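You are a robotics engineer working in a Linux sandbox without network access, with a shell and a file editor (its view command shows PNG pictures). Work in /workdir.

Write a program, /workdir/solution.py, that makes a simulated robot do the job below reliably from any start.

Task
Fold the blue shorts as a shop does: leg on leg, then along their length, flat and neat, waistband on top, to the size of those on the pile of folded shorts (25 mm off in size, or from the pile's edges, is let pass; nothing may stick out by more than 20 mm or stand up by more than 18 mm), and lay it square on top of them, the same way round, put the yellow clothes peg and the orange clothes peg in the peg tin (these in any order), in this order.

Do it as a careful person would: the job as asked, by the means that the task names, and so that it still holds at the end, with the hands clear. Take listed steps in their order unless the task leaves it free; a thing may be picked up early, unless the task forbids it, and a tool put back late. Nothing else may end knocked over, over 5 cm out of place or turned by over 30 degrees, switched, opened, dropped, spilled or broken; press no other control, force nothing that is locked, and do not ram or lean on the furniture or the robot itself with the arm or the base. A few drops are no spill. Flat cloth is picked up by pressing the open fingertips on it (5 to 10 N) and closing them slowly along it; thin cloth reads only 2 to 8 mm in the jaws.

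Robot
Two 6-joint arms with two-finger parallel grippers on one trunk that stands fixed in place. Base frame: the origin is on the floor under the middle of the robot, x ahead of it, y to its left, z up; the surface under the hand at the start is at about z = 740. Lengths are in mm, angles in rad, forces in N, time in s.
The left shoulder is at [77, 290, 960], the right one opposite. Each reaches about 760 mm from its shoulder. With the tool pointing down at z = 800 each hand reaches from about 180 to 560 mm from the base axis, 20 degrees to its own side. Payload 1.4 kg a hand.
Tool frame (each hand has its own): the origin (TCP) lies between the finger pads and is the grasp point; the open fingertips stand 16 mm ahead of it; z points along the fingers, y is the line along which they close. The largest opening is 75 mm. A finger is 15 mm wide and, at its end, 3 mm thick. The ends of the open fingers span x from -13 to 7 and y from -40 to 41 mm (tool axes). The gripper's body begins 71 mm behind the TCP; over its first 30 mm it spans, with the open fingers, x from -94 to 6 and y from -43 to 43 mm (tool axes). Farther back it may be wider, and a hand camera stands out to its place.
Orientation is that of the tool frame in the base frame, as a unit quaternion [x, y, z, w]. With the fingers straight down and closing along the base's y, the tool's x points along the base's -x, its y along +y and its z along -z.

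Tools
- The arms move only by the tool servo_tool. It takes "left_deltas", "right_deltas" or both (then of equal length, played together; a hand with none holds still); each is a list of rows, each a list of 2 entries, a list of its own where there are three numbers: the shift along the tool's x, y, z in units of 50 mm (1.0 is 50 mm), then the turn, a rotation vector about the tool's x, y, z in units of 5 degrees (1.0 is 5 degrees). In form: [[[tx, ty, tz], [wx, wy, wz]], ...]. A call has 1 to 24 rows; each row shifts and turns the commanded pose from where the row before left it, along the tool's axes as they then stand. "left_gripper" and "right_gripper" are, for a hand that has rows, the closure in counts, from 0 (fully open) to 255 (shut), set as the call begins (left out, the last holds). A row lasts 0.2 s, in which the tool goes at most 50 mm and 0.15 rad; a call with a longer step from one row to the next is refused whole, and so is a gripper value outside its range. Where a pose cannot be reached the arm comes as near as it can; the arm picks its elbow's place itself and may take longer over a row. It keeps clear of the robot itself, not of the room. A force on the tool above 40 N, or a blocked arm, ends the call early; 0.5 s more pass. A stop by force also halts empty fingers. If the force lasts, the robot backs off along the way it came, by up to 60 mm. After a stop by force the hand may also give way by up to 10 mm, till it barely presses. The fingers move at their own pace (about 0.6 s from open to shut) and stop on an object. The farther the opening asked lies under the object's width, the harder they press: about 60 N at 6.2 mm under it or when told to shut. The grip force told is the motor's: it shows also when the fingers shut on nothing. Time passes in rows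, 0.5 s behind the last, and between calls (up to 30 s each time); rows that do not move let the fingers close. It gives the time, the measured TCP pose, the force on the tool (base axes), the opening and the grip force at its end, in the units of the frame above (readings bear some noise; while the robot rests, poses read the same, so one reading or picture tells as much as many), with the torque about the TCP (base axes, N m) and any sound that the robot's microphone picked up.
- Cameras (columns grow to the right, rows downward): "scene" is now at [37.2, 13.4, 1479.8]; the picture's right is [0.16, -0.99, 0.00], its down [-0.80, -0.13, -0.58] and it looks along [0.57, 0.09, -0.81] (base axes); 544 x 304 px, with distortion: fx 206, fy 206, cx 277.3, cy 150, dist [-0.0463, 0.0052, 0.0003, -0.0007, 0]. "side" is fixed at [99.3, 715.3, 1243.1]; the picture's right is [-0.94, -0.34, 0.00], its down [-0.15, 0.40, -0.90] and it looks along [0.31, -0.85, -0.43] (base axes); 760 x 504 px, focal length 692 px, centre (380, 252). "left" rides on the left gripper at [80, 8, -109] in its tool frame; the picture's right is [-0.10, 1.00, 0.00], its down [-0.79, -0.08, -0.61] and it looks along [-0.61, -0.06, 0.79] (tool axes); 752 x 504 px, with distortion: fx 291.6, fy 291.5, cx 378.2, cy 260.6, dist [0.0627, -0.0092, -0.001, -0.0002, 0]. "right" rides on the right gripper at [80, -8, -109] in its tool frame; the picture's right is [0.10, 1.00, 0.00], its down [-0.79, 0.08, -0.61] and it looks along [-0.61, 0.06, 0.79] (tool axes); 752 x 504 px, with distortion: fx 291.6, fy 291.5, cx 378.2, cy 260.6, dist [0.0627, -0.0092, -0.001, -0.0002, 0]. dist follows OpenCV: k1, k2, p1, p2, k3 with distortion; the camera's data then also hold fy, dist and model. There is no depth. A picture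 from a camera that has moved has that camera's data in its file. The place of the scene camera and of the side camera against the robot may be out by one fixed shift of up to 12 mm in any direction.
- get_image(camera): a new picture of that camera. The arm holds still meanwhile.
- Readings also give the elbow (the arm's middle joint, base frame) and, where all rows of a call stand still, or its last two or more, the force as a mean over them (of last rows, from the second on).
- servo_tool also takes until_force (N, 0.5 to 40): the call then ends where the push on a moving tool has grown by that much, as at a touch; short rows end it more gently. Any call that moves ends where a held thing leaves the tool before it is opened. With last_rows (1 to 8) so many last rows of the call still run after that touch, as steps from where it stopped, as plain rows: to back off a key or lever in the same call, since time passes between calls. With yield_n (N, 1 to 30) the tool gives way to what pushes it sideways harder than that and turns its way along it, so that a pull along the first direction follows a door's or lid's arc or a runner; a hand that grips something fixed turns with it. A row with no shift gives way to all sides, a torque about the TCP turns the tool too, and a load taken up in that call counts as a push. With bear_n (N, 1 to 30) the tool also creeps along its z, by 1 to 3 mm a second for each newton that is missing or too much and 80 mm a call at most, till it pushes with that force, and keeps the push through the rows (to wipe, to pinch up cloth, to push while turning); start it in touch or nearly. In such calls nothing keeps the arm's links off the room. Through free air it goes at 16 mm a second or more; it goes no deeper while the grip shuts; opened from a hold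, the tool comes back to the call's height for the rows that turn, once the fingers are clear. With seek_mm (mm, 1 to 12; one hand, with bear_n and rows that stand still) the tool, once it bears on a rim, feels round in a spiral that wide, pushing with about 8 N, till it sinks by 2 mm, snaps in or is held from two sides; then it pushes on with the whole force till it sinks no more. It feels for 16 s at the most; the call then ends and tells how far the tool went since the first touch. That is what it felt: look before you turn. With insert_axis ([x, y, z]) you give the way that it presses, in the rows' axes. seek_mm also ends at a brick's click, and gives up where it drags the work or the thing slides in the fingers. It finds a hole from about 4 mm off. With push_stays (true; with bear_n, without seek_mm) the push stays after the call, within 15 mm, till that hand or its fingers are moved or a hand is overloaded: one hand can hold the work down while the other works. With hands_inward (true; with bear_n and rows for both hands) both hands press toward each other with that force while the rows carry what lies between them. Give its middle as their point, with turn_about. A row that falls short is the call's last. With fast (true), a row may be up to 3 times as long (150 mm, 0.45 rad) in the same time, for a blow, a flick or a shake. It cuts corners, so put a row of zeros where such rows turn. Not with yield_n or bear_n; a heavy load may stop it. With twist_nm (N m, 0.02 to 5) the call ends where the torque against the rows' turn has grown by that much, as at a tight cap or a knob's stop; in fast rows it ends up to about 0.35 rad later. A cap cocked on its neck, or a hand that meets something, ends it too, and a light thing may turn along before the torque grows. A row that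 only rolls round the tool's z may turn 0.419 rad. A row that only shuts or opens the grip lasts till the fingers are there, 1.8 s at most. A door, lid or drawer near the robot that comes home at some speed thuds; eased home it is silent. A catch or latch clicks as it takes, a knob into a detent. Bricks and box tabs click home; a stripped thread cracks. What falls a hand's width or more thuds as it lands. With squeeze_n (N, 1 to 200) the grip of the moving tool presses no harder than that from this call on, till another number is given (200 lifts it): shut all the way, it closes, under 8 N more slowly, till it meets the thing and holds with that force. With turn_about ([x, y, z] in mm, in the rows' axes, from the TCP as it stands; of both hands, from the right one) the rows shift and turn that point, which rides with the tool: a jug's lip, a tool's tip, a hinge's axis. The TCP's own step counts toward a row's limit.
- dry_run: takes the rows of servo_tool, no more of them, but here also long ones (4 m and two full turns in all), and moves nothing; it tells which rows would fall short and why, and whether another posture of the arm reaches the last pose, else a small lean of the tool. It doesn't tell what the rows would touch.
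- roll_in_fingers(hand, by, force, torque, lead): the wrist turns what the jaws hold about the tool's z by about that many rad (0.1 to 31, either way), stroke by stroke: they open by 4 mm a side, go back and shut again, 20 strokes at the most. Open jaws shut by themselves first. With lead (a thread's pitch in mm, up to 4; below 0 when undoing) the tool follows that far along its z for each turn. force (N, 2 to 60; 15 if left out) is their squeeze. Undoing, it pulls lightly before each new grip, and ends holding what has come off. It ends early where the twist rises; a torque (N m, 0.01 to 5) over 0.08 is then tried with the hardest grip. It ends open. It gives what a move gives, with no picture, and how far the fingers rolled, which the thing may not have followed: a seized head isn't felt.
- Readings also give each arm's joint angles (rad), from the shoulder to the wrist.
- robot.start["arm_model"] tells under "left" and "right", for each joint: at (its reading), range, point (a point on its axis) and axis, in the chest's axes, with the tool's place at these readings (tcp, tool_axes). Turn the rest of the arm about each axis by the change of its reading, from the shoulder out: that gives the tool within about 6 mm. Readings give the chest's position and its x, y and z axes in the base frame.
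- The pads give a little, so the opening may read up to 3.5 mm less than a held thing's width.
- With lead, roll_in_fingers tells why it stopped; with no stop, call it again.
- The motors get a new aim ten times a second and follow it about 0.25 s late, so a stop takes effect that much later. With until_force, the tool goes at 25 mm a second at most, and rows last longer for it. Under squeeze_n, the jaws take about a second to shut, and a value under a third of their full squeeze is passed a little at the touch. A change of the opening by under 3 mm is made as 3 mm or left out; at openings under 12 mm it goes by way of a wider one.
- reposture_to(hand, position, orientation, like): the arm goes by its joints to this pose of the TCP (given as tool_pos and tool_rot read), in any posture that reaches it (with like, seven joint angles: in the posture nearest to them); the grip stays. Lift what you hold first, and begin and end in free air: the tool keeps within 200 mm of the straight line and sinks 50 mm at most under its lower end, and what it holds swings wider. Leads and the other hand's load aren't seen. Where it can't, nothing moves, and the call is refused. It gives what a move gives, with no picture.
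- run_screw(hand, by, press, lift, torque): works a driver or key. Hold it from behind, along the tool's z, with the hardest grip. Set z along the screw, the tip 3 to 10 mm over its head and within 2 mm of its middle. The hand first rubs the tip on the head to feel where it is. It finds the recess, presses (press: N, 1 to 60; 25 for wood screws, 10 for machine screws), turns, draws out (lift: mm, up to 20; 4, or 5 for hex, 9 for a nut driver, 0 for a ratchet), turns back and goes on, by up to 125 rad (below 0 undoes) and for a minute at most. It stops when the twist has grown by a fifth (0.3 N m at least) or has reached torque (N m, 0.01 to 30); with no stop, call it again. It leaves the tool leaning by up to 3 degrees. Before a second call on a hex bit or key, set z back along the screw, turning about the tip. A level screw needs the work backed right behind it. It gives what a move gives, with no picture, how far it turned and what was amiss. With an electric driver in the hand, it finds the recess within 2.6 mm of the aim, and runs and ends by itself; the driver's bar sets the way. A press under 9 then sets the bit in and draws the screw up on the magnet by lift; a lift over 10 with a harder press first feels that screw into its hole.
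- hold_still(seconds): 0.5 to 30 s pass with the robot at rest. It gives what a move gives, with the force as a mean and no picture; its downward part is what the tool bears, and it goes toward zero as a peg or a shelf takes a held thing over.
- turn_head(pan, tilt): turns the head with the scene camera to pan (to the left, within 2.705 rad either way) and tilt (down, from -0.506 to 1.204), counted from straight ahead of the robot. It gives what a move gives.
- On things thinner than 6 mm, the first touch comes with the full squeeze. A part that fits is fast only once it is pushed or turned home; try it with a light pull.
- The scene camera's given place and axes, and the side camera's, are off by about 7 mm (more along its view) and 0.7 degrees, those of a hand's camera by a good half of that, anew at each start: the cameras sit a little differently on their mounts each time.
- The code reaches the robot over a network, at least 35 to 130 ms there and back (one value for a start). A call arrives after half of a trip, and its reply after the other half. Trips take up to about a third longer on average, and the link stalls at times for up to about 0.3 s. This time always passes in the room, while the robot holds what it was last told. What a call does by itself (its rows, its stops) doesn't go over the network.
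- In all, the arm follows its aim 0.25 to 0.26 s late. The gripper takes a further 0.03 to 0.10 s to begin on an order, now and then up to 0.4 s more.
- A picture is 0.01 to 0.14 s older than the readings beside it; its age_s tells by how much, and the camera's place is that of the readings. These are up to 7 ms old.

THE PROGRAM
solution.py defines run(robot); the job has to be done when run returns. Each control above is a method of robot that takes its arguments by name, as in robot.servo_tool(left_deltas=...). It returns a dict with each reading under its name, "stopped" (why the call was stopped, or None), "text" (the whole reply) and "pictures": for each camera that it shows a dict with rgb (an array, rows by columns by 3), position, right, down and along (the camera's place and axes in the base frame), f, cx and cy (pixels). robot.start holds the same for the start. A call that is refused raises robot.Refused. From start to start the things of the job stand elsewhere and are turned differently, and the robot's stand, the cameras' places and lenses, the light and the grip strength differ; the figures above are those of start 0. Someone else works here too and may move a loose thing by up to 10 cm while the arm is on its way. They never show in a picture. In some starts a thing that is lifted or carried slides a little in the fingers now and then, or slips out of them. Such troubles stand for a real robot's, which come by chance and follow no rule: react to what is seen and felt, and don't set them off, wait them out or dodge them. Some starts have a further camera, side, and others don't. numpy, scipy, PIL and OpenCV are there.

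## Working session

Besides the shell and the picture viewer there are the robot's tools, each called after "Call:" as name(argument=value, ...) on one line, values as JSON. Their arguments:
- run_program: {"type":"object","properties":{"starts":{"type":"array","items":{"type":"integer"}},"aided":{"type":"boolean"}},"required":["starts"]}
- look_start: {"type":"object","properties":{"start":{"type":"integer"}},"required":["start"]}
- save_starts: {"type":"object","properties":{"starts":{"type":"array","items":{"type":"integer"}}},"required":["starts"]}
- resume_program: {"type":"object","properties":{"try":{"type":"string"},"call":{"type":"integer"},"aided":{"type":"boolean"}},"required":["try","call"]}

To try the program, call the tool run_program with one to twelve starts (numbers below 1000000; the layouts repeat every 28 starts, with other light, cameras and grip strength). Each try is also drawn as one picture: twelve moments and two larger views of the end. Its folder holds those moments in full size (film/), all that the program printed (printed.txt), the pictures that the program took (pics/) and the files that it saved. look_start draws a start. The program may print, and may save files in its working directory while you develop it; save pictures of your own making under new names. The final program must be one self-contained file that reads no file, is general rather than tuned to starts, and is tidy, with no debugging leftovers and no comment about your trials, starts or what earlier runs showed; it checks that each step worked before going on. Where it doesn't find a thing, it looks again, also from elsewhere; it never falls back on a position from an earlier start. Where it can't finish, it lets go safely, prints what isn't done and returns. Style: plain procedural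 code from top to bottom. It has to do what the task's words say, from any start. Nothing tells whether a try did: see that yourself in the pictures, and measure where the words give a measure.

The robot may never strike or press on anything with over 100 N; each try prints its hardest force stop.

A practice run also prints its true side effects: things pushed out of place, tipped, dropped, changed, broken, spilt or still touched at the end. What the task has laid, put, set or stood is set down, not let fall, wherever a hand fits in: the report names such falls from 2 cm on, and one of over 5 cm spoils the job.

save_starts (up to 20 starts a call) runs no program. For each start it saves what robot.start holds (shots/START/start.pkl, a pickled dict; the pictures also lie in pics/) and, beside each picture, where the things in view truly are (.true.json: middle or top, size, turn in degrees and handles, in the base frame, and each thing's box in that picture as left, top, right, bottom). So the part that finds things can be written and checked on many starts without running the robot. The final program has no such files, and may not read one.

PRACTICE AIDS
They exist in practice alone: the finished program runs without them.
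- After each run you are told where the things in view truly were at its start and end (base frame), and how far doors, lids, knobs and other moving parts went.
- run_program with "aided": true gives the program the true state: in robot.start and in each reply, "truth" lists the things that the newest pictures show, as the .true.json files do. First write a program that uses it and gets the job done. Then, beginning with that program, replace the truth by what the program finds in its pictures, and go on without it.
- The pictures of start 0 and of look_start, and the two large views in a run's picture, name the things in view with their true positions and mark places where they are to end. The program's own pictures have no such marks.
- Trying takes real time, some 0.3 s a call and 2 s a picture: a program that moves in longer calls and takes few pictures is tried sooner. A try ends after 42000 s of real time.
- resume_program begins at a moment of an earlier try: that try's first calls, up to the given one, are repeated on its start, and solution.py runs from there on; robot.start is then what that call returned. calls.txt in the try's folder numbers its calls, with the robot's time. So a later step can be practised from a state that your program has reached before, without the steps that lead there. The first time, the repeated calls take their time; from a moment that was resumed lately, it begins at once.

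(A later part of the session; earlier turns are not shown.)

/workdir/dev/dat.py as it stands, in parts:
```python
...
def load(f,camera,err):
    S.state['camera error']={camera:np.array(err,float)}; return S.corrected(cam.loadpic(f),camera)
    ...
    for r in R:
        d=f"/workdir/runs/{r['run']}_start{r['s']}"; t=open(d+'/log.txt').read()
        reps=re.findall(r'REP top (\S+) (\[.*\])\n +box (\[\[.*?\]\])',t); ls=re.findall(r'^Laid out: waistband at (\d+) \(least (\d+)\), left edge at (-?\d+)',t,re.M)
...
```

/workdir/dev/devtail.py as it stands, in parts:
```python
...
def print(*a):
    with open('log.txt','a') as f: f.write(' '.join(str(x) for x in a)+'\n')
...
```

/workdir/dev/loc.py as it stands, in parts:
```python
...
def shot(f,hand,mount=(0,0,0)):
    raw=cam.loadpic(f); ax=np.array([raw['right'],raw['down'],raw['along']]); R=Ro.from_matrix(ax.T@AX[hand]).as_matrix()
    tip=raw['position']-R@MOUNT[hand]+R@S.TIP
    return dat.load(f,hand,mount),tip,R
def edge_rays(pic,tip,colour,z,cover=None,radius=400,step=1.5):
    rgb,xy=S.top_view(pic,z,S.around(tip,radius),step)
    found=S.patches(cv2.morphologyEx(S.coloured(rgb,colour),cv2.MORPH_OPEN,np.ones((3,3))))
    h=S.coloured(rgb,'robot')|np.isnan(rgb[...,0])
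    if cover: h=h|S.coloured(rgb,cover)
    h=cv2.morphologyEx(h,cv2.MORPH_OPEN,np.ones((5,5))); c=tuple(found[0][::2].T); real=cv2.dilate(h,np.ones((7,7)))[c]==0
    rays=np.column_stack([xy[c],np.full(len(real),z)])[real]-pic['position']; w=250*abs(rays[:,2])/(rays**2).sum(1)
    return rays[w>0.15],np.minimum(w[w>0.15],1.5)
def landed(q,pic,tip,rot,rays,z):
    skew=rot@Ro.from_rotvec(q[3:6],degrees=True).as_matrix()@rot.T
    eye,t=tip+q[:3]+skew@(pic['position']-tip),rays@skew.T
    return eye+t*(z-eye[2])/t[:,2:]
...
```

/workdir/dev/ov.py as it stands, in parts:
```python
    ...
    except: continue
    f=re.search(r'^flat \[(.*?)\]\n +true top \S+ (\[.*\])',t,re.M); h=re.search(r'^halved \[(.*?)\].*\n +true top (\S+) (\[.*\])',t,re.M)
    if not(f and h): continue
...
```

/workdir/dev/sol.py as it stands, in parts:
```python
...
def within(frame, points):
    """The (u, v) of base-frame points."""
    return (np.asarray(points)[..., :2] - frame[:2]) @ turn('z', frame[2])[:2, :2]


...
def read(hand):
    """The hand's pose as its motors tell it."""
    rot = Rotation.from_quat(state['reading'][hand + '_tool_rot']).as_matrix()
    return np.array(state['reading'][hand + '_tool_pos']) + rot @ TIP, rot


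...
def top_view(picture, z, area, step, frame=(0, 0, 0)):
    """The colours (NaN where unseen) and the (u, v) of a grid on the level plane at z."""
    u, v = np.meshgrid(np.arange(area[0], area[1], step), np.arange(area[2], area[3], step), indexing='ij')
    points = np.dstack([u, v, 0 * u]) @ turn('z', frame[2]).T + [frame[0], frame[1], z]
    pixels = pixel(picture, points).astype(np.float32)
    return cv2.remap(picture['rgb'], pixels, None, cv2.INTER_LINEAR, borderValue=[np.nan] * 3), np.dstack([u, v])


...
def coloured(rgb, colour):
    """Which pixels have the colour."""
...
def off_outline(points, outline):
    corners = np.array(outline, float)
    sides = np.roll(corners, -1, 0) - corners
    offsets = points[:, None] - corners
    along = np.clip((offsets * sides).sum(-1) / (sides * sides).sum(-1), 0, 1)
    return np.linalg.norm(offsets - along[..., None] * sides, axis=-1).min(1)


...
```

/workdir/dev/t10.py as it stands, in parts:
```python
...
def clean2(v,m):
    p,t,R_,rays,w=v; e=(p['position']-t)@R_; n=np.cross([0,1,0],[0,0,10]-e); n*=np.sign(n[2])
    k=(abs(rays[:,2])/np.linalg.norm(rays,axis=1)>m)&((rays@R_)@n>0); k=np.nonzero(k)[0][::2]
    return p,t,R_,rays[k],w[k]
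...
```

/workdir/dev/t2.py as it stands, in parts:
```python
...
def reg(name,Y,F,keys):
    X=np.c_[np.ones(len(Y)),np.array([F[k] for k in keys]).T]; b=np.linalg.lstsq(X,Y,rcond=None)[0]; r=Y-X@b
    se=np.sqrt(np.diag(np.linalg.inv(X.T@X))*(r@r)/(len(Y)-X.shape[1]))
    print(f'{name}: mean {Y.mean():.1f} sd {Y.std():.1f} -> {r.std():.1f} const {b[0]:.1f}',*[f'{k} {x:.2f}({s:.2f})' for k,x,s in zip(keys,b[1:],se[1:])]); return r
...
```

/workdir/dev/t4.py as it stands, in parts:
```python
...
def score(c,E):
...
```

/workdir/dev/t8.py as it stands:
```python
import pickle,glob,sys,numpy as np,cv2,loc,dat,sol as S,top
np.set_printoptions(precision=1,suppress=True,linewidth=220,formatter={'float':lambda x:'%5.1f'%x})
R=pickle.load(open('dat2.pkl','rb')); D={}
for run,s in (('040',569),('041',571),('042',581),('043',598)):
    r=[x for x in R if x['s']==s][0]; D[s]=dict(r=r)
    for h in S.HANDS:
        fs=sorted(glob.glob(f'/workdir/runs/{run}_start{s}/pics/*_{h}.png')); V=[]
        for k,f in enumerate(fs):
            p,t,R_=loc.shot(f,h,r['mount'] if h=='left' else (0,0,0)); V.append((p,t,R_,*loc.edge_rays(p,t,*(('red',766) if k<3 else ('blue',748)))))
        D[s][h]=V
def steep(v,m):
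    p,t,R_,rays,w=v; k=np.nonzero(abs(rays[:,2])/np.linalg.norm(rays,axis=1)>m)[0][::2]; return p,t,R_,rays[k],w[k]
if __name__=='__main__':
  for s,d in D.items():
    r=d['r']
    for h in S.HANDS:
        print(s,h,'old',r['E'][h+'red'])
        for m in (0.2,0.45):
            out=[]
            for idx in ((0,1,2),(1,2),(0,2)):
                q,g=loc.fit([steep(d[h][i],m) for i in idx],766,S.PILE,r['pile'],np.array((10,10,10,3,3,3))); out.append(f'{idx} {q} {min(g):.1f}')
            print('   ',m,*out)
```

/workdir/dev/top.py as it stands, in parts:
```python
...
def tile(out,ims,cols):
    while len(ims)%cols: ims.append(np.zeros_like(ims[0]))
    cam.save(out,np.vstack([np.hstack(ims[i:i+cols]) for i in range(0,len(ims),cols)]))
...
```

Call:
resume_program(try="034_start569", call=68)

```text
start 569: the program ran to its end; ended at 97 s after 10 calls; force stops 0; side effects: none; picture: runs/044_start569/film.png
truly, at the start (base frame, mm): blue shorts middle [453.0, 210.0, 743.0], its own corners (two of the hem, then the upper outer ends) [[215.0, -107.0, 746.0], [215.0, 527.0, 746.0], [695.0, 408.0, 747.0], [694.0, 15.0, 750.0]], the middle of its top edge [695.0, 210.0, 743.0], 100% lying open; yellow clothes peg middle [256.0, -135.0, 748.0], turned -13.0 degrees; peg tin top [344.0, -357.0, 744.0], turned -104.0 degrees; orange clothes peg middle [363.0, -168.0, 748.0], turned 34.0 degrees; peg tin middle [344.0, -357.0, 765.0], turned -104.0 degrees; red stopper middle [343.0, -495.0, 785.0], turned -90.0 degrees; folded red shorts middle [614.0, -248.0, 764.0], turned -88.0 degrees; folded beige shorts middle [607.0, -243.0, 748.0], turned -90.0 degrees; green stopper middle [395.0, -495.0, 785.0], turned -90.0 degrees; mustard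 lid middle [456.0, -495.0, 774.0], turned -90.0 degrees
truly, at the end (base frame, mm): blue shorts middle [580.0, -235.0, 782.0], its own corners (two of the hem, then the upper outer ends) [[665.0, -407.0, 778.0], [651.0, -389.0, 773.0], [732.0, -266.0, 793.0], [745.0, -263.0, 779.0]], the middle of its top edge [709.0, -80.0, 793.0], 31% lying open; yellow clothes peg middle [256.0, -135.0, 748.0], turned -13.0 degrees; peg tin top [344.0, -357.0, 744.0], turned -104.0 degrees; orange clothes peg middle [363.0, -168.0, 748.0], turned 34.0 degrees; peg tin middle [344.0, -357.0, 765.0], turned -104.0 degrees; mustard lid middle [456.0, -495.0, 774.0], turned -90.0 degrees; green stopper middle [395.0, -495.0, 785.0], turned -90.0 degrees; cruet post middle [515.0, -495.0, 806.0], turned -90.0 degrees; red stopper middle [343.0, -495.0, 785.0], turned -90.0 degrees; folded beige shorts middle [607.0, -243.0, 748.0], turned -90.0 degrees; folded red shorts middle [614.0, -248.0, 764.0], turned -88.0 degrees; mustard pot middle [335.0, -605.0, 762.0], turned -90.0 degrees; gallery plate middle [475.0, -632.0, 748.0], turned -90.0 degrees; blue liner middle [335.0, -685.0, 767.0], turned -90.0 degrees; cruet set leaflet middle [718.0, -700.0, 873.0], turned -90.0 degrees
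```

Call:
resume_program(try="034_start571", call=71)

```text
start 571: the program ran to its end; ended at 88 s after 10 calls; force stops 0; side effects: none; picture: runs/045_start571/film.png
truly, at the start (base frame, mm): blue shorts middle [553.0, 160.0, 743.0], its own corners (two of the hem, then the upper outer ends) [[315.0, -157.0, 746.0], [315.0, 477.0, 746.0], [795.0, 358.0, 747.0], [794.0, -35.0, 750.0]], the middle of its top edge [795.0, 160.0, 743.0], 100% lying open; yellow clothes peg middle [382.0, -192.0, 748.0], turned -15.0 degrees; peg tin top [405.0, -388.0, 744.0], turned -102.0 degrees; orange clothes peg middle [402.0, -269.0, 748.0], turned 25.0 degrees; red stopper middle [443.0, -545.0, 785.0], turned -90.0 degrees; mustard pot middle [435.0, -655.0, 762.0], turned -90.0 degrees; green stopper middle [495.0, -545.0, 785.0], turned -90.0 degrees; blue liner middle [435.0, -735.0, 767.0], turned -90.0 degrees; peg tin middle [405.0, -388.0, 765.0], turned -102.0 degrees; mustard lid middle [556.0, -545.0, 774.0], turned -90.0 degrees; cruet post middle [615.0, -545.0, 806.0], turned -90.0 degrees; gallery plate middle [575.0, -682.0, 748.0], turned -90.0 degrees
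truly, at the end (base frame, mm): blue shorts middle [647.0, -319.0, 782.0], its own corners (two of the hem, then the upper outer ends) [[694.0, -507.0, 779.0], [669.0, -481.0, 773.0], [786.0, -384.0, 790.0], [797.0, -366.0, 775.0]], the middle of its top edge [800.0, -198.0, 794.0], 31% lying open; yellow clothes peg middle [383.0, -199.0, 748.0], turned -6.0 degrees; peg tin top [405.0, -388.0, 744.0], turned -102.0 degrees; orange clothes peg middle [402.0, -269.0, 748.0], turned 25.0 degrees; peg tin middle [405.0, -388.0, 765.0], turned -102.0 degrees; green stopper middle [495.0, -545.0, 785.0], turned -90.0 degrees; red stopper middle [443.0, -545.0, 785.0], turned -90.0 degrees; mustard lid middle [556.0, -545.0, 774.0], turned -90.0 degrees; cruet post middle [615.0, -545.0, 806.0], turned -90.0 degrees; folded beige shorts middle [653.0, -332.0, 748.0], turned -95.0 degrees; folded red shorts middle [658.0, -338.0, 764.0], turned -93.0 degrees; mustard pot middle [435.0, -655.0, 762.0], turned -90.0 degrees; gallery plate middle [575.0, -682.0, 748.0], turned -90.0 degrees; blue liner middle [435.0, -735.0, 767.0], turned -90.0 degrees
```

```bash
cd /workdir/dev; python3 - <<'E'
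import glob,cv2,numpy as np,top
ims=[]
for d in ('044_start569','045_start571'):
    for f in sorted(glob.glob(f'/workdir/runs/{d}/pics/*_left.png')):
        im=cv2.imread(f)[...,::-1][20:370,150:650].astype(float); im=np.clip(im*110/im.mean(),0,255).astype(np.uint8).copy(); cv2.putText(im,d[-3:]+' '+f[-12:-4],(4,16),0,0.6,(255,255,0),2); ims.append(im)
top.tile('b1',ims,3)
E
```

```text
(no output)
```

View /workdir/view/b1.png

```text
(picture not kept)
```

```bash
cd /workdir/dev; cat > t11.py <<'E'
import pickle,numpy as np,cv2,dat,sol as S,t2
from t2 import reg
R=[r for r in t2.R if len(r['laid'])==1]; F={}
def add(k,v): F.setdefault(k,[]).append(v)
for r in R:
    p=dat.load(r['pics']['laid'],'scene',r['err'])
    rgb,uv=S.top_view(p,788,(-80,420,-420,120),2.0,r['pile']); b=cv2.morphologyEx(S.coloured(rgb,'blue'),cv2.MORPH_OPEN,np.ones((3,3)))>0; u,v=uv[:,0,0],uv[0,:,1]
    left=np.median(np.where(b,v,-420).max(1)[(u>220)&(u<245)]); e=np.where(b,u[:,None],-80).max(0)
    fl=np.median(e[(v<left-8)&(v>left-70)]); fr=np.median(e[(v<left-110)&(v>left-170)])
    n=[S.within(r['pile'],x) for x in r['N']]; h=r['h']; off=S.within(r['pile'],r['tpile'])
    add('fl',fl-n[0][0]); add('fr',fr-n[1][0]); add('left',left-n[0][1]); add('dL',h[0][0]-n[0][0]); add('dR',h[1][0]-n[1][0])
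    for k,s in enumerate('LR'): add('e'+s,np.polyval(r['edges'][1],h[k][1])-h[k][0])
    top,own,box=r['reps'][-1]; add('neck',own[4,0]-h[0][0]); add('corner',own[2:4,0].max()-h[1][0]); add('neckv',own[4,1]); add('left0',left)
    c=box[:4]; nl=c[np.argmax(c[:,1]-c[:,0])]; nr=c[np.argmin(c[:,1]+c[:,0])]; add('tL',nl[0]-h[0][0]); add('tR',nr[0]-h[1][0]); add('nlv',nl[1]); add('hemv',own[:2,1].min())
    print(r['s'],'L%-2d'%(r['s']%28),'laid fl %3d fr %3d left %3d near %2d %2d | final hands %2d %2d near %3d %3d (scene %3d %3d) neck %3d corner %3d neckv %3d nlv %3d hemv %4d'%(fl,fr,left,n[0][0],n[1][0],h[0][0],h[1][0],nl[0],nr[0],F['eL'][-1]+h[0][0],F['eR'][-1]+h[1][0],own[4,0],own[2:4,0].max(),own[4,1],nl[1],F['hemv'][-1]))
F={k:np.array(v) for k,v in F.items()}; F['tw']=F['dL']-F['dR']
print({k:'%.0f±%.0f'%(v.mean(),v.std()) for k,v in F.items()})
for y in ('eL','tL','neck','eR','tR','corner'): reg(y,F[y],F,['fl','fr','left'])
for y in ('eL','tL','neck'): reg(y,F[y],F,['fl'])
for y in ('eR','tR','corner'): reg(y,F[y],F,['fr'])
reg('neckv',F['neckv'],F,['left0','tw']); reg('hemv',F['hemv'],F,['left0','tw'])
E
python3 t11.py
```

```text
508 L4  laid fl 268 fr 276 left  -2 near 22 20 | final hands 11 12 near   5  -5 (scene  -8  -5) neck 265 corner 283 neckv  -4 nlv -16 hemv -318
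509 L5  laid fl 281 fr 274 left -14 near 22 23 | final hands  9 10 near   2  -7 (scene -13  -9) neck 276 corner 276 neckv -28 nlv -14 hemv -310
513 L9  laid fl 252 fr 266 left  14 near 27 23 | final hands  8 12 near -19  -3 (scene -31  -5) neck 233 corner 271 neckv  17 nlv -23 hemv -309
514 L10 laid fl 289 fr 284 left -12 near 25 27 | final hands  9  8 near   7   7 (scene  -2   0) neck 290 corner 291 neckv -16 nlv -13 hemv -311
516 L12 laid fl 289 fr 284 left   4 near 24 25 | final hands 11 10 near   3  12 (scene  -4   1) neck 266 corner 294 neckv  -8 nlv -17 hemv -326
519 L15 laid fl 262 fr 270 left   6 near 24 22 | final hands  9 13 near  -5  10 (scene -14  -3) neck 259 corner 280 neckv  11 nlv -12 hemv -309
520 L16 laid fl 267 fr 272 left  -4 near 22 24 | final hands 10 10 near  20  15 (scene   0  -1) neck 270 corner 284 neckv  -6 nlv -15 hemv -336
532 L0  laid fl 268 fr 276 left  -8 near 30 27 | final hands 13 17 near  -1   3 (scene  -6   1) neck 257 corner 277 neckv  -9 nlv -28 hemv -305
533 L1  laid fl 273 fr 272 left -16 near 28 33 | final hands  6 16 near   5  14 (scene  -9   8) neck 262 corner 275 neckv -10 nlv -13 hemv -311
535 L3  laid fl 275 fr 274 left -16 near 29 32 | final hands 13 20 near  13  -2 (scene  -3   0) neck 268 corner 277 neckv -15 nlv -12 hemv -312
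538 L6  laid fl 273 fr 280 left  16 near 28 28 | final hands 20  7 near  16 -10 (scene  -1  -7) neck 271 corner 283 neckv -18 nlv  -3 hemv -331
540 L8  laid fl 287 fr 278 left -16 near 30 29 | final hands  6 16 near   5   4 (scene  -2   7) neck 276 corner 282 neckv -13 nlv -14 hemv -322
549 L17 laid fl 289 fr 282 left -12 near 38 30 | final hands  8 17 near  21  -5 (scene   7  -7) neck 268 corner 286 neckv -17 nlv -13 hemv -332
553 L21 laid fl 293 fr 276 left -14 near 30 32 | final hands  6 16 near  17  -3 (scene  10  -1) neck 286 corner 291 neckv -27 nlv -17 hemv -335
554 L22 laid fl 281 fr 282 left  -8 near 29 28 | final hands 14 15 near  18   0 (scene   0  -3) neck 274 corner 283 neckv -22 nlv -14 hemv -331
556 L24 laid fl 264 fr 268 left  -1 near 27 30 | final hands 12 11 near   1   6 (scene -20  -2) neck 257 corner 268 neckv  -1 nlv  -9 hemv -305
558 L26 laid fl 266 fr 278 left  16 near 32 33 | final hands 19  5 near  16  -7 (scene  11 -14) neck 260 corner 279 neckv  -3 nlv -20 hemv -339
561 L1  laid fl 261 fr 268 left   2 near 28 31 | final hands 14 11 near  -5   4 (scene -20  -2) neck 253 corner 272 neckv  -3 nlv -18 hemv -316
566 L6  laid fl 267 fr 278 left  16 near 27 28 | final hands 21  7 near   2   8 (scene -13  -3) neck 268 corner 281 neckv   1 nlv  -4 hemv -317
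569 L9  laid fl 256 fr 266 left  14 near 34 28 | final hands 20  6 near -13 -11 (scene -27 -17) neck 239 corner 268 neckv   8 nlv -29 hemv -319
570 L10 laid fl 281 fr 276 left -10 near 30 36 | final hands  9 16 near  10   9 (scene  -3  -1) neck 274 corner 284 neckv -13 nlv -14 hemv -310
571 L11 laid fl 273 fr 276 left   6 near 38 35 | final hands 15  4 near  19 -10 (scene  12 -10) neck 272 corner 278 neckv -10 nlv -10 hemv -325
572 L12 laid fl 283 fr 284 left   2 near 31 31 | final hands 14 12 near  21   2 (scene   2  -7) neck 274 corner 290 neckv -19 nlv  -9 hemv -335
576 L16 laid fl 275 fr 266 left -24 near 32 29 | final hands  4 22 near  14  -8 (scene   0 -12) neck 260 corner 266 neckv -13 nlv -11 hemv -329
586 L26 laid fl 270 fr 278 left  14 near 30 31 | final hands 18  7 near  15   3 (scene  -3  -2) neck 266 corner 283 neckv   2 nlv  -4 hemv -326
598 L10 laid fl 270 fr 284 left  24 near 30 34 | final hands 23  0 near  18 -12 (scene  17 -19) neck 263 corner 299 neckv  -4 nlv -29 hemv -285
599 L11 laid fl 275 fr 280 left  -6 near 38 38 | final hands 13 15 near  23   6 (scene  11  -3) neck 271 corner 287 neckv  -3 nlv -18 hemv -334
614 L26 laid fl 277 fr 282 left   2 near 29 29 | final hands 14  8 near  12  -6 (scene  -2  -2) neck 277 corner 286 neckv -18 nlv  -8 hemv -322
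{'fl': '244±11', 'fr': '246±6', 'left': '24±12', 'dL': '-17±6', 'dR': '-18±7', 'eL': '-17±12', 'eR': '-17±6', 'neck': '253±14', 'corner': '269±10', 'neckv': '-9±11', 'left0': '-1±12', 'tL': '-4±11', 'tR': '-12±8', 'nlv': '-15±7', 'hemv': '-320±12', 'tw': '1±10'}
eL: mean -17.1 sd 12.3 -> 10.0 const -106.6 fl 0.37(0.37) fr 0.03(0.49) left -0.34(0.27)
tL: mean -4.4 sd 11.2 -> 8.4 const -60.3 fl 0.28(0.31) fr -0.01(0.41) left -0.45(0.23)
neck: mean 253.2 sd 13.6 -> 6.0 const 62.4 fl 1.10(0.23) fr -0.30(0.30) left -0.17(0.16)
eR: mean -16.5 sd 5.9 -> 5.1 const -87.2 fl 0.39(0.19) fr -0.13(0.25) left 0.32(0.14)
tR: mean -11.5 sd 8.1 -> 7.2 const -74.4 fl 0.46(0.27) fr -0.24(0.36) left 0.46(0.19)
corner: mean 269.2 sd 10.4 -> 5.6 const 4.4 fl 0.75(0.21) fr 0.25(0.28) left 0.77(0.15)
eL: mean -17.1 sd 12.3 -> 10.4 const -167.1 fl 0.61(0.19)
tL: mean -4.4 sd 11.2 -> 9.4 const -146.2 fl 0.58(0.17)
neck: mean 253.2 sd 13.6 -> 6.7 const -17.9 fl 1.11(0.12)
eR: mean -16.5 sd 5.9 -> 5.6 const -82.9 fr 0.27(0.17)
tR: mean -11.5 sd 8.1 -> 8.0 const -68.3 fr 0.23(0.25)
corner: mean 269.2 sd 10.4 -> 8.1 const 14.6 fr 1.03(0.25)
neckv: mean -8.6 sd 10.6 -> 7.4 const -7.0 left0 0.95(0.20) tw -0.70(0.24)
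hemv: mean -320.0 sd 12.3 -> 12.0 const -320.5 left0 -0.10(0.32) tw 0.35(0.39)
```

```bash
cd /workdir/dev; cat > t12.py <<'E'
import pickle,sys,numpy as np,sol as S,t4,t10
from multiprocessing import Pool
R=t4.R
def est(r,c,m,prior):
    z,outline,frame=(766,S.PILE,r['pile']) if c=='red' else (748,r['outline'],np.zeros(3)); out=[]; G=[]
    for h in S.HANDS:
        v=t10.clean2(r['V'][h+c],m)
        q,g=t10.fit([v],z,outline,frame,np.array(prior)) if len(v[3])>10 else (np.zeros(6),[0]); out.append(q); G+=g
    return out,G
def job(a):
    E=[est(r,*a) for r in R]; G=np.array([e[1] for e in E]); return a,t4.score(a[0],[e[0] for e in E]),np.percentile(G,[0,10,50],axis=0).T.round(2).tolist()
if __name__=='__main__':
    A=[('blue',m,(s,s,4,3,3,3)) for m in (0.3,0.45,0.55) for s in (3,8)]+[('red',m,(s,s,12,3,3,3)) for m in (0.45,0.55) for s in (3,8)]
    with Pool(2) as P:
        for a in P.imap(job,A): print(*a,flush=True)
E
time OMP_NUM_THREADS=1 python3 t12.py
```

```text
('blue', 0.3, (3, 3, 4, 3, 3, 3)) lenL 264.0±8.3 lenR 277.2±10.2 pskew 16.9±12.3 est sd [  2.3   4.0   3.9   2.8   2.1   2.4] [  2.5   5.4   3.9   2.6   2.6   2.5] [[0.83, 0.92, 0.97], [0.86, 0.93, 0.96]]
('blue', 0.3, (8, 8, 4, 3, 3, 3)) lenL 265.0±9.9 lenR 275.1±10.3 pskew 12.4±17.4 est sd [  7.3   4.5   4.1   2.5   2.2   2.5] [  5.3   8.3   4.1   2.4   2.1   2.6] [[0.82, 0.92, 0.98], [0.91, 0.94, 0.97]]
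('blue', 0.45, (3, 3, 4, 3, 3, 3)) lenL 263.6±8.1 lenR 277.1±10.3 pskew 17.2±12.6 est sd [  3.0   3.1   4.1   2.1   3.0   2.4] [  2.7   5.4   3.9   2.6   2.6   2.5] [[0.78, 0.91, 0.97], [0.86, 0.92, 0.96]]
('blue', 0.45, (8, 8, 4, 3, 3, 3)) lenL 264.7±9.7 lenR 274.8±9.6 pskew 12.5±19.6 est sd [ 11.0   6.1   2.9   1.8   3.6   2.6] [  5.5   8.8   4.2   2.2   2.1   2.6] [[0.89, 0.94, 0.98], [0.9, 0.92, 0.97]]
('blue', 0.55, (3, 3, 4, 3, 3, 3)) lenL 264.2±7.6 lenR 277.2±9.9 pskew 16.7±12.3 est sd [  3.3   2.1   3.2   2.6   2.2   2.6] [  2.3   4.9   4.5   2.2   2.6   2.5] [[0.87, 0.92, 1.0], [0.88, 0.91, 0.97]]
('blue', 0.55, (8, 8, 4, 3, 3, 3)) lenL 265.9±10.7 lenR 275.1±9.5 pskew 11.1±20.3 est sd [ 11.8   4.4   2.9   2.0   1.9   2.7] [  6.7   9.0   4.0   1.9   2.1   2.6] [[0.87, 0.95, 1.0], [0.9, 0.93, 0.98]]
('red', 0.45, (3, 3, 12, 3, 3, 3)) eL -18.2±13.1 eR -17.6±6.9 diff 16.2 mean 6.6 vL 25.7±9.4 est sd [  5.3   3.4  27.9   2.8   3.6   4.1] [  6.1   2.5  15.2   2.8   1.7   3.3] [[0.66, 0.71, 0.93], [0.72, 0.84, 0.89]]
('red', 0.45, (8, 8, 12, 3, 3, 3)) eL -15.4±13.7 eR -16.2±7.6 diff 16.4 mean 7.4 vL 18.2±11.0 est sd [  6.8   7.4  21.8   2.2   2.9   3.4] [  7.4   6.3  11.7   2.6   2.1   3.3] [[0.66, 0.74, 0.94], [0.71, 0.83, 0.89]]
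('red', 0.55, (3, 3, 12, 3, 3, 3)) eL -21.4±11.8 eR -17.8±6.6 diff 14.2 mean 6.4 vL 28.9±7.5 est sd [  2.0   1.6  17.0   1.5   2.2   3.0] [  4.9   2.0  12.3   3.6   1.5   2.6] [[0.6, 1.0, 1.0], [0.8, 0.96, 0.98]]
('red', 0.55, (8, 8, 12, 3, 3, 3)) eL -19.0±12.5 eR -16.0±7.5 diff 15.1 mean 7.0 vL 26.5±11.8 est sd [  3.7   9.6  21.5   2.5   9.1   8.2] [  6.4   4.8   7.8   3.3   1.5   2.7] [[0.83, 1.0, 1.0], [0.79, 0.96, 0.98]]
real	0m40.324s
user	1m7.091s
sys	0m1.118s
```

```bash
cd /workdir/dev; cat > t13.py <<'E'
from t8 import *
import t10,t2
from scipy.optimize import least_squares
def fit(views,z,outline,frame,prior,n=30):
    gaps=lambda q:np.concatenate([S.off_outline(S.within(frame,loc.landed(q,p,t,r,rays,z)),outline)*w for p,t,r,rays,w in views])
    def mis(q,tol): g=gaps(q); return np.concatenate([tol*np.sqrt(np.log1p((g/tol)**2))*np.sqrt(n*len(views)/len(g)),q/prior])
    q=np.zeros(6)
    for tol in (20,6,2): q=least_squares(mis,q,args=(tol,),x_scale=[4,4,4,1,1,1],max_nfev=40).x
    return q,(gaps(q)<4).mean()
if __name__=='__main__':
  for s,d in D.items():
    r=d['r']
    for h in S.HANDS:
        for name,cl,m in (('mask',t10.clean2,0.55),('nomask',steep,0.55),('mask',t10.clean2,0.62)):
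            out=[]
            for idx in ((1,),(1,2)):
                V=[cl(d[h][i],m) for i in idx]; q,g=fit(V,766,S.PILE,r['pile'],np.array((6,6,12,2.5,2.5,2.5))); out.append(f'{idx} {q} {g:.2f} n={len(V[-1][3])}')
            print(s,'%-5s %-6s'%(h,name),m,*out)
  F=t2.F; F['hemv']=np.array([r['reps'][-1][1][:2,1].min() for r in t2.R]); k=F['pskew']<60
  t2.reg('hemv',F['hemv'][k],{'pskew':F['pskew'][k]},['pskew'])
E
OMP_NUM_THREADS=1 python3 t13.py
```

```text
569 left  mask   0.55 (1,) [  0.04 -11.78  18.5   -1.56  -1.13  -4.93] 1.00 n=32 (1, 2) [ -6.21 -16.56  14.55  -3.6   -0.53  -2.81] 0.98 n=23
569 left  nomask 0.55 (1,) [ -0.02 -11.64  18.81  -1.54  -1.19  -4.84] 1.00 n=35 (1, 2) [ -6.18 -16.51  14.54  -3.57  -0.61  -2.78] 0.98 n=23
569 left  mask   0.62 (1,) [ -0.68 -11.48  17.99  -1.84  -1.18  -4.69] 1.00 n=27 (1, 2) [ -6.56 -17.11  14.08  -3.65  -0.34  -2.41] 0.98 n=19
569 right mask   0.55 (1,) [ 3.59  4.78 -0.02  4.26  0.29  3.03] 0.97 n=70 (1, 2) [4.48 3.31 6.63 2.73 0.16 3.06] 0.98 n=33
569 right nomask 0.55 (1,) [4.3  4.87 5.33 2.89 0.05 1.72] 0.98 n=109 (1, 2) [4.97 4.11 6.13 2.56 0.07 1.88] 0.96 n=54
569 right mask   0.62 (1,) [ 5.2   2.91  9.08  1.94 -0.33  2.31] 1.00 n=58 (1, 2) [ 4.51  2.64  7.    2.53 -0.33  2.84] 1.00 n=28
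571 left  mask   0.55 (1,) [ -0.41   7.74 -30.66   1.2    2.43   0.44] 1.00 n=45 (1, 2) [ -1.3    9.54 -21.97   2.25   4.51   2.29] 1.00 n=2
571 left  nomask 0.55 (1,) [ -0.41   7.74 -30.66   1.2    2.43   0.44] 1.00 n=45 (1, 2) [ -1.3    9.54 -21.97   2.25   4.51   2.29] 1.00 n=2
571 left  mask   0.62 (1,) [ -1.53   7.65 -31.03   0.36   2.78   0.23] 1.00 n=35 (1, 2) [ -2.19   6.43 -32.96  -0.23   2.92   0.16] 1.00 n=0
571 right mask   0.55 (1,) [-2.24  5.64 -1.33  2.47 -0.74 -1.99] 0.97 n=67 (1, 2) [-0.38  2.91 10.2  -0.17 -1.22 -2.  ] 0.96 n=34
571 right nomask 0.55 (1,) [  3.91 -13.59  30.63  -4.61  -5.25   0.56] 0.79 n=107 (1, 2) [-0.62  2.16 10.84 -0.3  -1.7  -2.48] 0.85 n=48
571 right mask   0.62 (1,) [-0.73  3.51  8.33  0.15 -1.42 -2.6 ] 1.00 n=52 (1, 2) [-0.51  2.29 10.82 -0.31 -1.61 -2.19] 1.00 n=27
581 left  mask   0.55 (1,) [-4.19 -3.27 -4.93 -2.03 -0.15 -0.67] 1.00 n=36 (1, 2) [-7.   -4.91  2.88 -1.53  2.23  1.49] 1.00 n=24
581 left  nomask 0.55 (1,) [-2.5  -3.3  -3.85 -1.23  0.24 -1.22] 1.00 n=37 (1, 2) [-6.76 -5.34  2.75 -1.42  2.43  1.3 ] 1.00 n=24
581 left  mask   0.62 (1,) [-5.06 -3.64 -6.37 -2.66 -0.12 -0.79] 1.00 n=29 (1, 2) [-7.02 -6.54  1.31 -1.64  2.76  1.48] 1.00 n=16
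581 right mask   0.55 (1,) [ 3.93  2.15 -8.57 -1.6   1.64 -0.19] 1.00 n=67 (1, 2) [ 4.11  3.33 -7.24 -1.91  2.17 -0.37] 0.99 n=32
581 right nomask 0.55 (1,) [ 6.16 -5.6   5.7  -4.78 -0.56  1.03] 0.89 n=115 (1, 2) [ 1.16 -0.98  0.73 -2.62  0.53  0.76] 0.87 n=49
581 right mask   0.62 (1,) [ 1.04 -0.15 -3.19 -1.08  1.01  0.08] 1.00 n=46 (1, 2) [ 1.3   1.83 -2.34 -1.35  1.78 -0.28] 1.00 n=25
598 left  mask   0.55 (1,) [-6.77 -5.92  0.79 -1.62 -0.91 -1.54] 1.00 n=36 (1, 2) [-7.09 -5.97  1.83 -1.56 -0.91 -0.9 ] 1.00 n=23
598 left  nomask 0.55 (1,) [-6.77 -5.92  0.79 -1.62 -0.91 -1.54] 1.00 n=36 (1, 2) [-7.09 -5.97  1.83 -1.56 -0.91 -0.9 ] 1.00 n=23
598 left  mask   0.62 (1,) [-6.08 -6.58  0.62 -1.64 -0.34 -2.44] 1.00 n=28 (1, 2) [ -5.91 -12.15  -3.24  -1.42   0.93  -1.47] 1.00 n=11
598 right mask   0.55 (1,) [ 6.08 13.83 19.02  2.8   0.93  2.65] 0.86 n=84 (1, 2) [ 5.03 19.4  13.96  3.87  2.02  0.92] 0.88 n=37
598 right nomask 0.55 (1,) [ 7.04  9.41 25.64  1.37 -0.68  2.55] 0.75 n=134 (1, 2) [ 3.33 16.26 19.54  3.24  0.85  1.57] 0.78 n=52
598 right mask   0.62 (1,) [ 5.08 15.35 14.66  3.74  0.81  1.65] 1.00 n=61 (1, 2) [ 5.06 19.26 13.62  3.88  1.84  0.66] 1.00 n=29
hemv: mean -317.5 sd 11.3 -> 9.7 const -310.0 pskew -0.43(0.12)
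```

```bash
cd /workdir/dev; cat > t14.py <<'E'
import pickle,glob,re,numpy as np,sol as S,loc,t10,t13,sk
R=pickle.load(open('dat2.pkl','rb')); A=[]
for r in R:
    if r['run'] not in ('028','034'): continue
    d=f"/workdir/runs/{r['run']}_start{r['s']}"; t=open(d+'/log.txt').read(); t=t[:t.index('halved')]
    L=re.findall(r'locate left blue (\w+) \[(.*?)\] \[(.*?)\]',t)
    if len(L)!=2: continue
    frame=sk.A(re.findall(r'^flat \[(.*?)\]',t,re.M)[-1]); fs=sorted(glob.glob(d+'/pics/*_left.png'))[2:4]; row=[]
    for f,l in zip(fs,L):
        p,tip,R_=loc.shot(f,'left',r['mount']); v=(p,tip,R_,*loc.edge_rays(p,tip,'blue',744))
        q,g=t13.fit([t10.clean2(v,0)],744,S.FLAT_SHORTS,frame,np.array((12,12,8,2,2,2))); row+=[*(q-np.r_[sk.A(l[1]),sk.A(l[2])]),g*100]
    A.append(row)
A=np.array(A); print(len(A)); print('mean',A.mean(0)); print('sd  ',A.std(0)); print('max ',abs(A).max(0)); print('min ',A.min(0))
E
OMP_NUM_THREADS=1 python3 t14.py; cat mt.sh; cat mock.py | head -80
```

```text
23
mean [ -0.05   0.29  -0.02   0.01  -0.04   0.02 100.     0.73   0.64   0.17  -0.46  -0.29  -0.02 100.  ]
sd   [0.53 0.82 0.85 0.33 0.19 0.15 0.   1.15 3.16 1.05 0.83 0.48 0.37 0.  ]
max  [  1.16   2.08   1.87   0.85   0.41   0.36 100.     4.34  12.54   2.84   3.13   1.84   1.05 100.  ]
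min  [ -1.1   -1.29  -1.53  -0.58  -0.36  -0.36 100.    -0.45  -1.91  -1.74  -3.13  -1.84  -0.8  100.  ]
mkdir -p /tmp/mock; cd /tmp/mock; python - "$@" <<'P'
import sys; sys.path.insert(0,'/workdir/dev')
import m2
for i in sys.argv[1:]: m2.go(int(i),'/workdir/solution.py')
P
"""kinematic stand-in for the robot: checks row limits and reach"""
import sys,os,copy,glob,importlib.util,numpy as np
from scipy.spatial.transform import Rotation as Rot
import cam, ik as IK
class Refused(Exception): pass
class Mock:
    Refused=Refused
    def __init__(s,i,scene=None):
        s.i=i; s.start=cam.load(i); s.start['truth']=list(cam.truth(i).values()); s.t=0; s.n=0; s.np=0; s.warn=[]
        s.P={h:(np.array(s.start[h+'_tool_pos'],float),Rot.from_quat(s.start[h+'_tool_rot']).as_matrix()) for h in IK.BASE}
        s.w={h:75. for h in IK.BASE}; s.scene=scene; s.trace=[]
    def reply(s):
        r={k:v for k,v in s.start.items() if k!='pictures'}; r['pictures']={}; r['stopped']=None; r['text']=''; r['time_s']=round(s.t,1)
        for h,(p,R) in s.P.items():
            q=p.copy(); q[2]+=max(0,744-(p+14*R[:,2])[2])
            r[h+'_tool_pos']=q.tolist(); r[h+'_tool_rot']=Rot.from_matrix(R).as_quat().tolist(); r[h+'_grip_width']=max(s.w[h],s.held(h)); r[h+'_gripper_force']=20.*(s.w[h]<s.held(h))
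        return r
    def held(s,h): return 7.
    def servo_tool(s,**k):
        s.n+=1; n=None
        for h in s.P:
            rows=k.get(h+'_deltas')
            if h+'_gripper' in k:
                assert rows and 0<=k[h+'_gripper']<=255; s.w[h]=75*(1-k[h+'_gripper']/255)
            if not rows: continue
            assert 1<=len(rows)<=24 and n in (None,len(rows)); n=len(rows)
            for j,(t,w) in enumerate(rows):
                t=np.array(t)*50; w=np.radians(np.array(w)*5); m=3 if k.get('fast') else 1
                assert np.linalg.norm(t)<=50.001*m and np.linalg.norm(w)<=0.15001*m,(s.n,t,w)
                p,R=s.P[h]; s.P[h]=p,R=p+R@t,R@Rot.from_rotvec(w).as_matrix(); s.trace.append((s.n,h,p,R))
                if not IK.ok(h,p,R,dmax=512,m=0.0):
                    q,d=IK.ik(h,p,R); w=f'call {s.n} {h} row {j} p={p.round()} d={d:.0f} q={None if q is None else q.round(2)}'
                    if not s.warn or s.warn[-1].split()[:3]!=w.split()[:3]: s.warn.append(w)
        s.t+=0.2*n+0.6; return s.reply()
    def turn_head(s,**k): s.n+=1; s.t+=1; return s.reply()
    def hold_still(s,seconds): s.n+=1; s.t+=seconds; return s.reply()
    def dry_run(s,**k): return {'text':'every row is in reach'}
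    def get_image(s,camera):
        s.n+=1; s.np+=1; r=s.reply(); r['pictures']={camera:s.scene if (camera=='scene' and s.scene) else s.start['pictures'][camera]}; return r
def module(path='/workdir/solution.py'):
    sp=importlib.util.spec_from_file_location('sol',path); m=importlib.util.module_from_spec(sp); sp.loader.exec_module(m); return m
if __name__=='__main__':
    os.makedirs('/tmp/mock',exist_ok=True); os.chdir('/tmp/mock')
    for i in map(int,sys.argv[1:]):
        open('log.txt','w'); r=Mock(i); module().run(r); print(i,'t',round(r.t),'calls',r.n,'pics',r.np,*r.warn,sep=' | ' if r.warn else ' ')
        t=open('log.txt').read()
        if 'Traceback' in t: print(t[t.find('Traceback'):])
```

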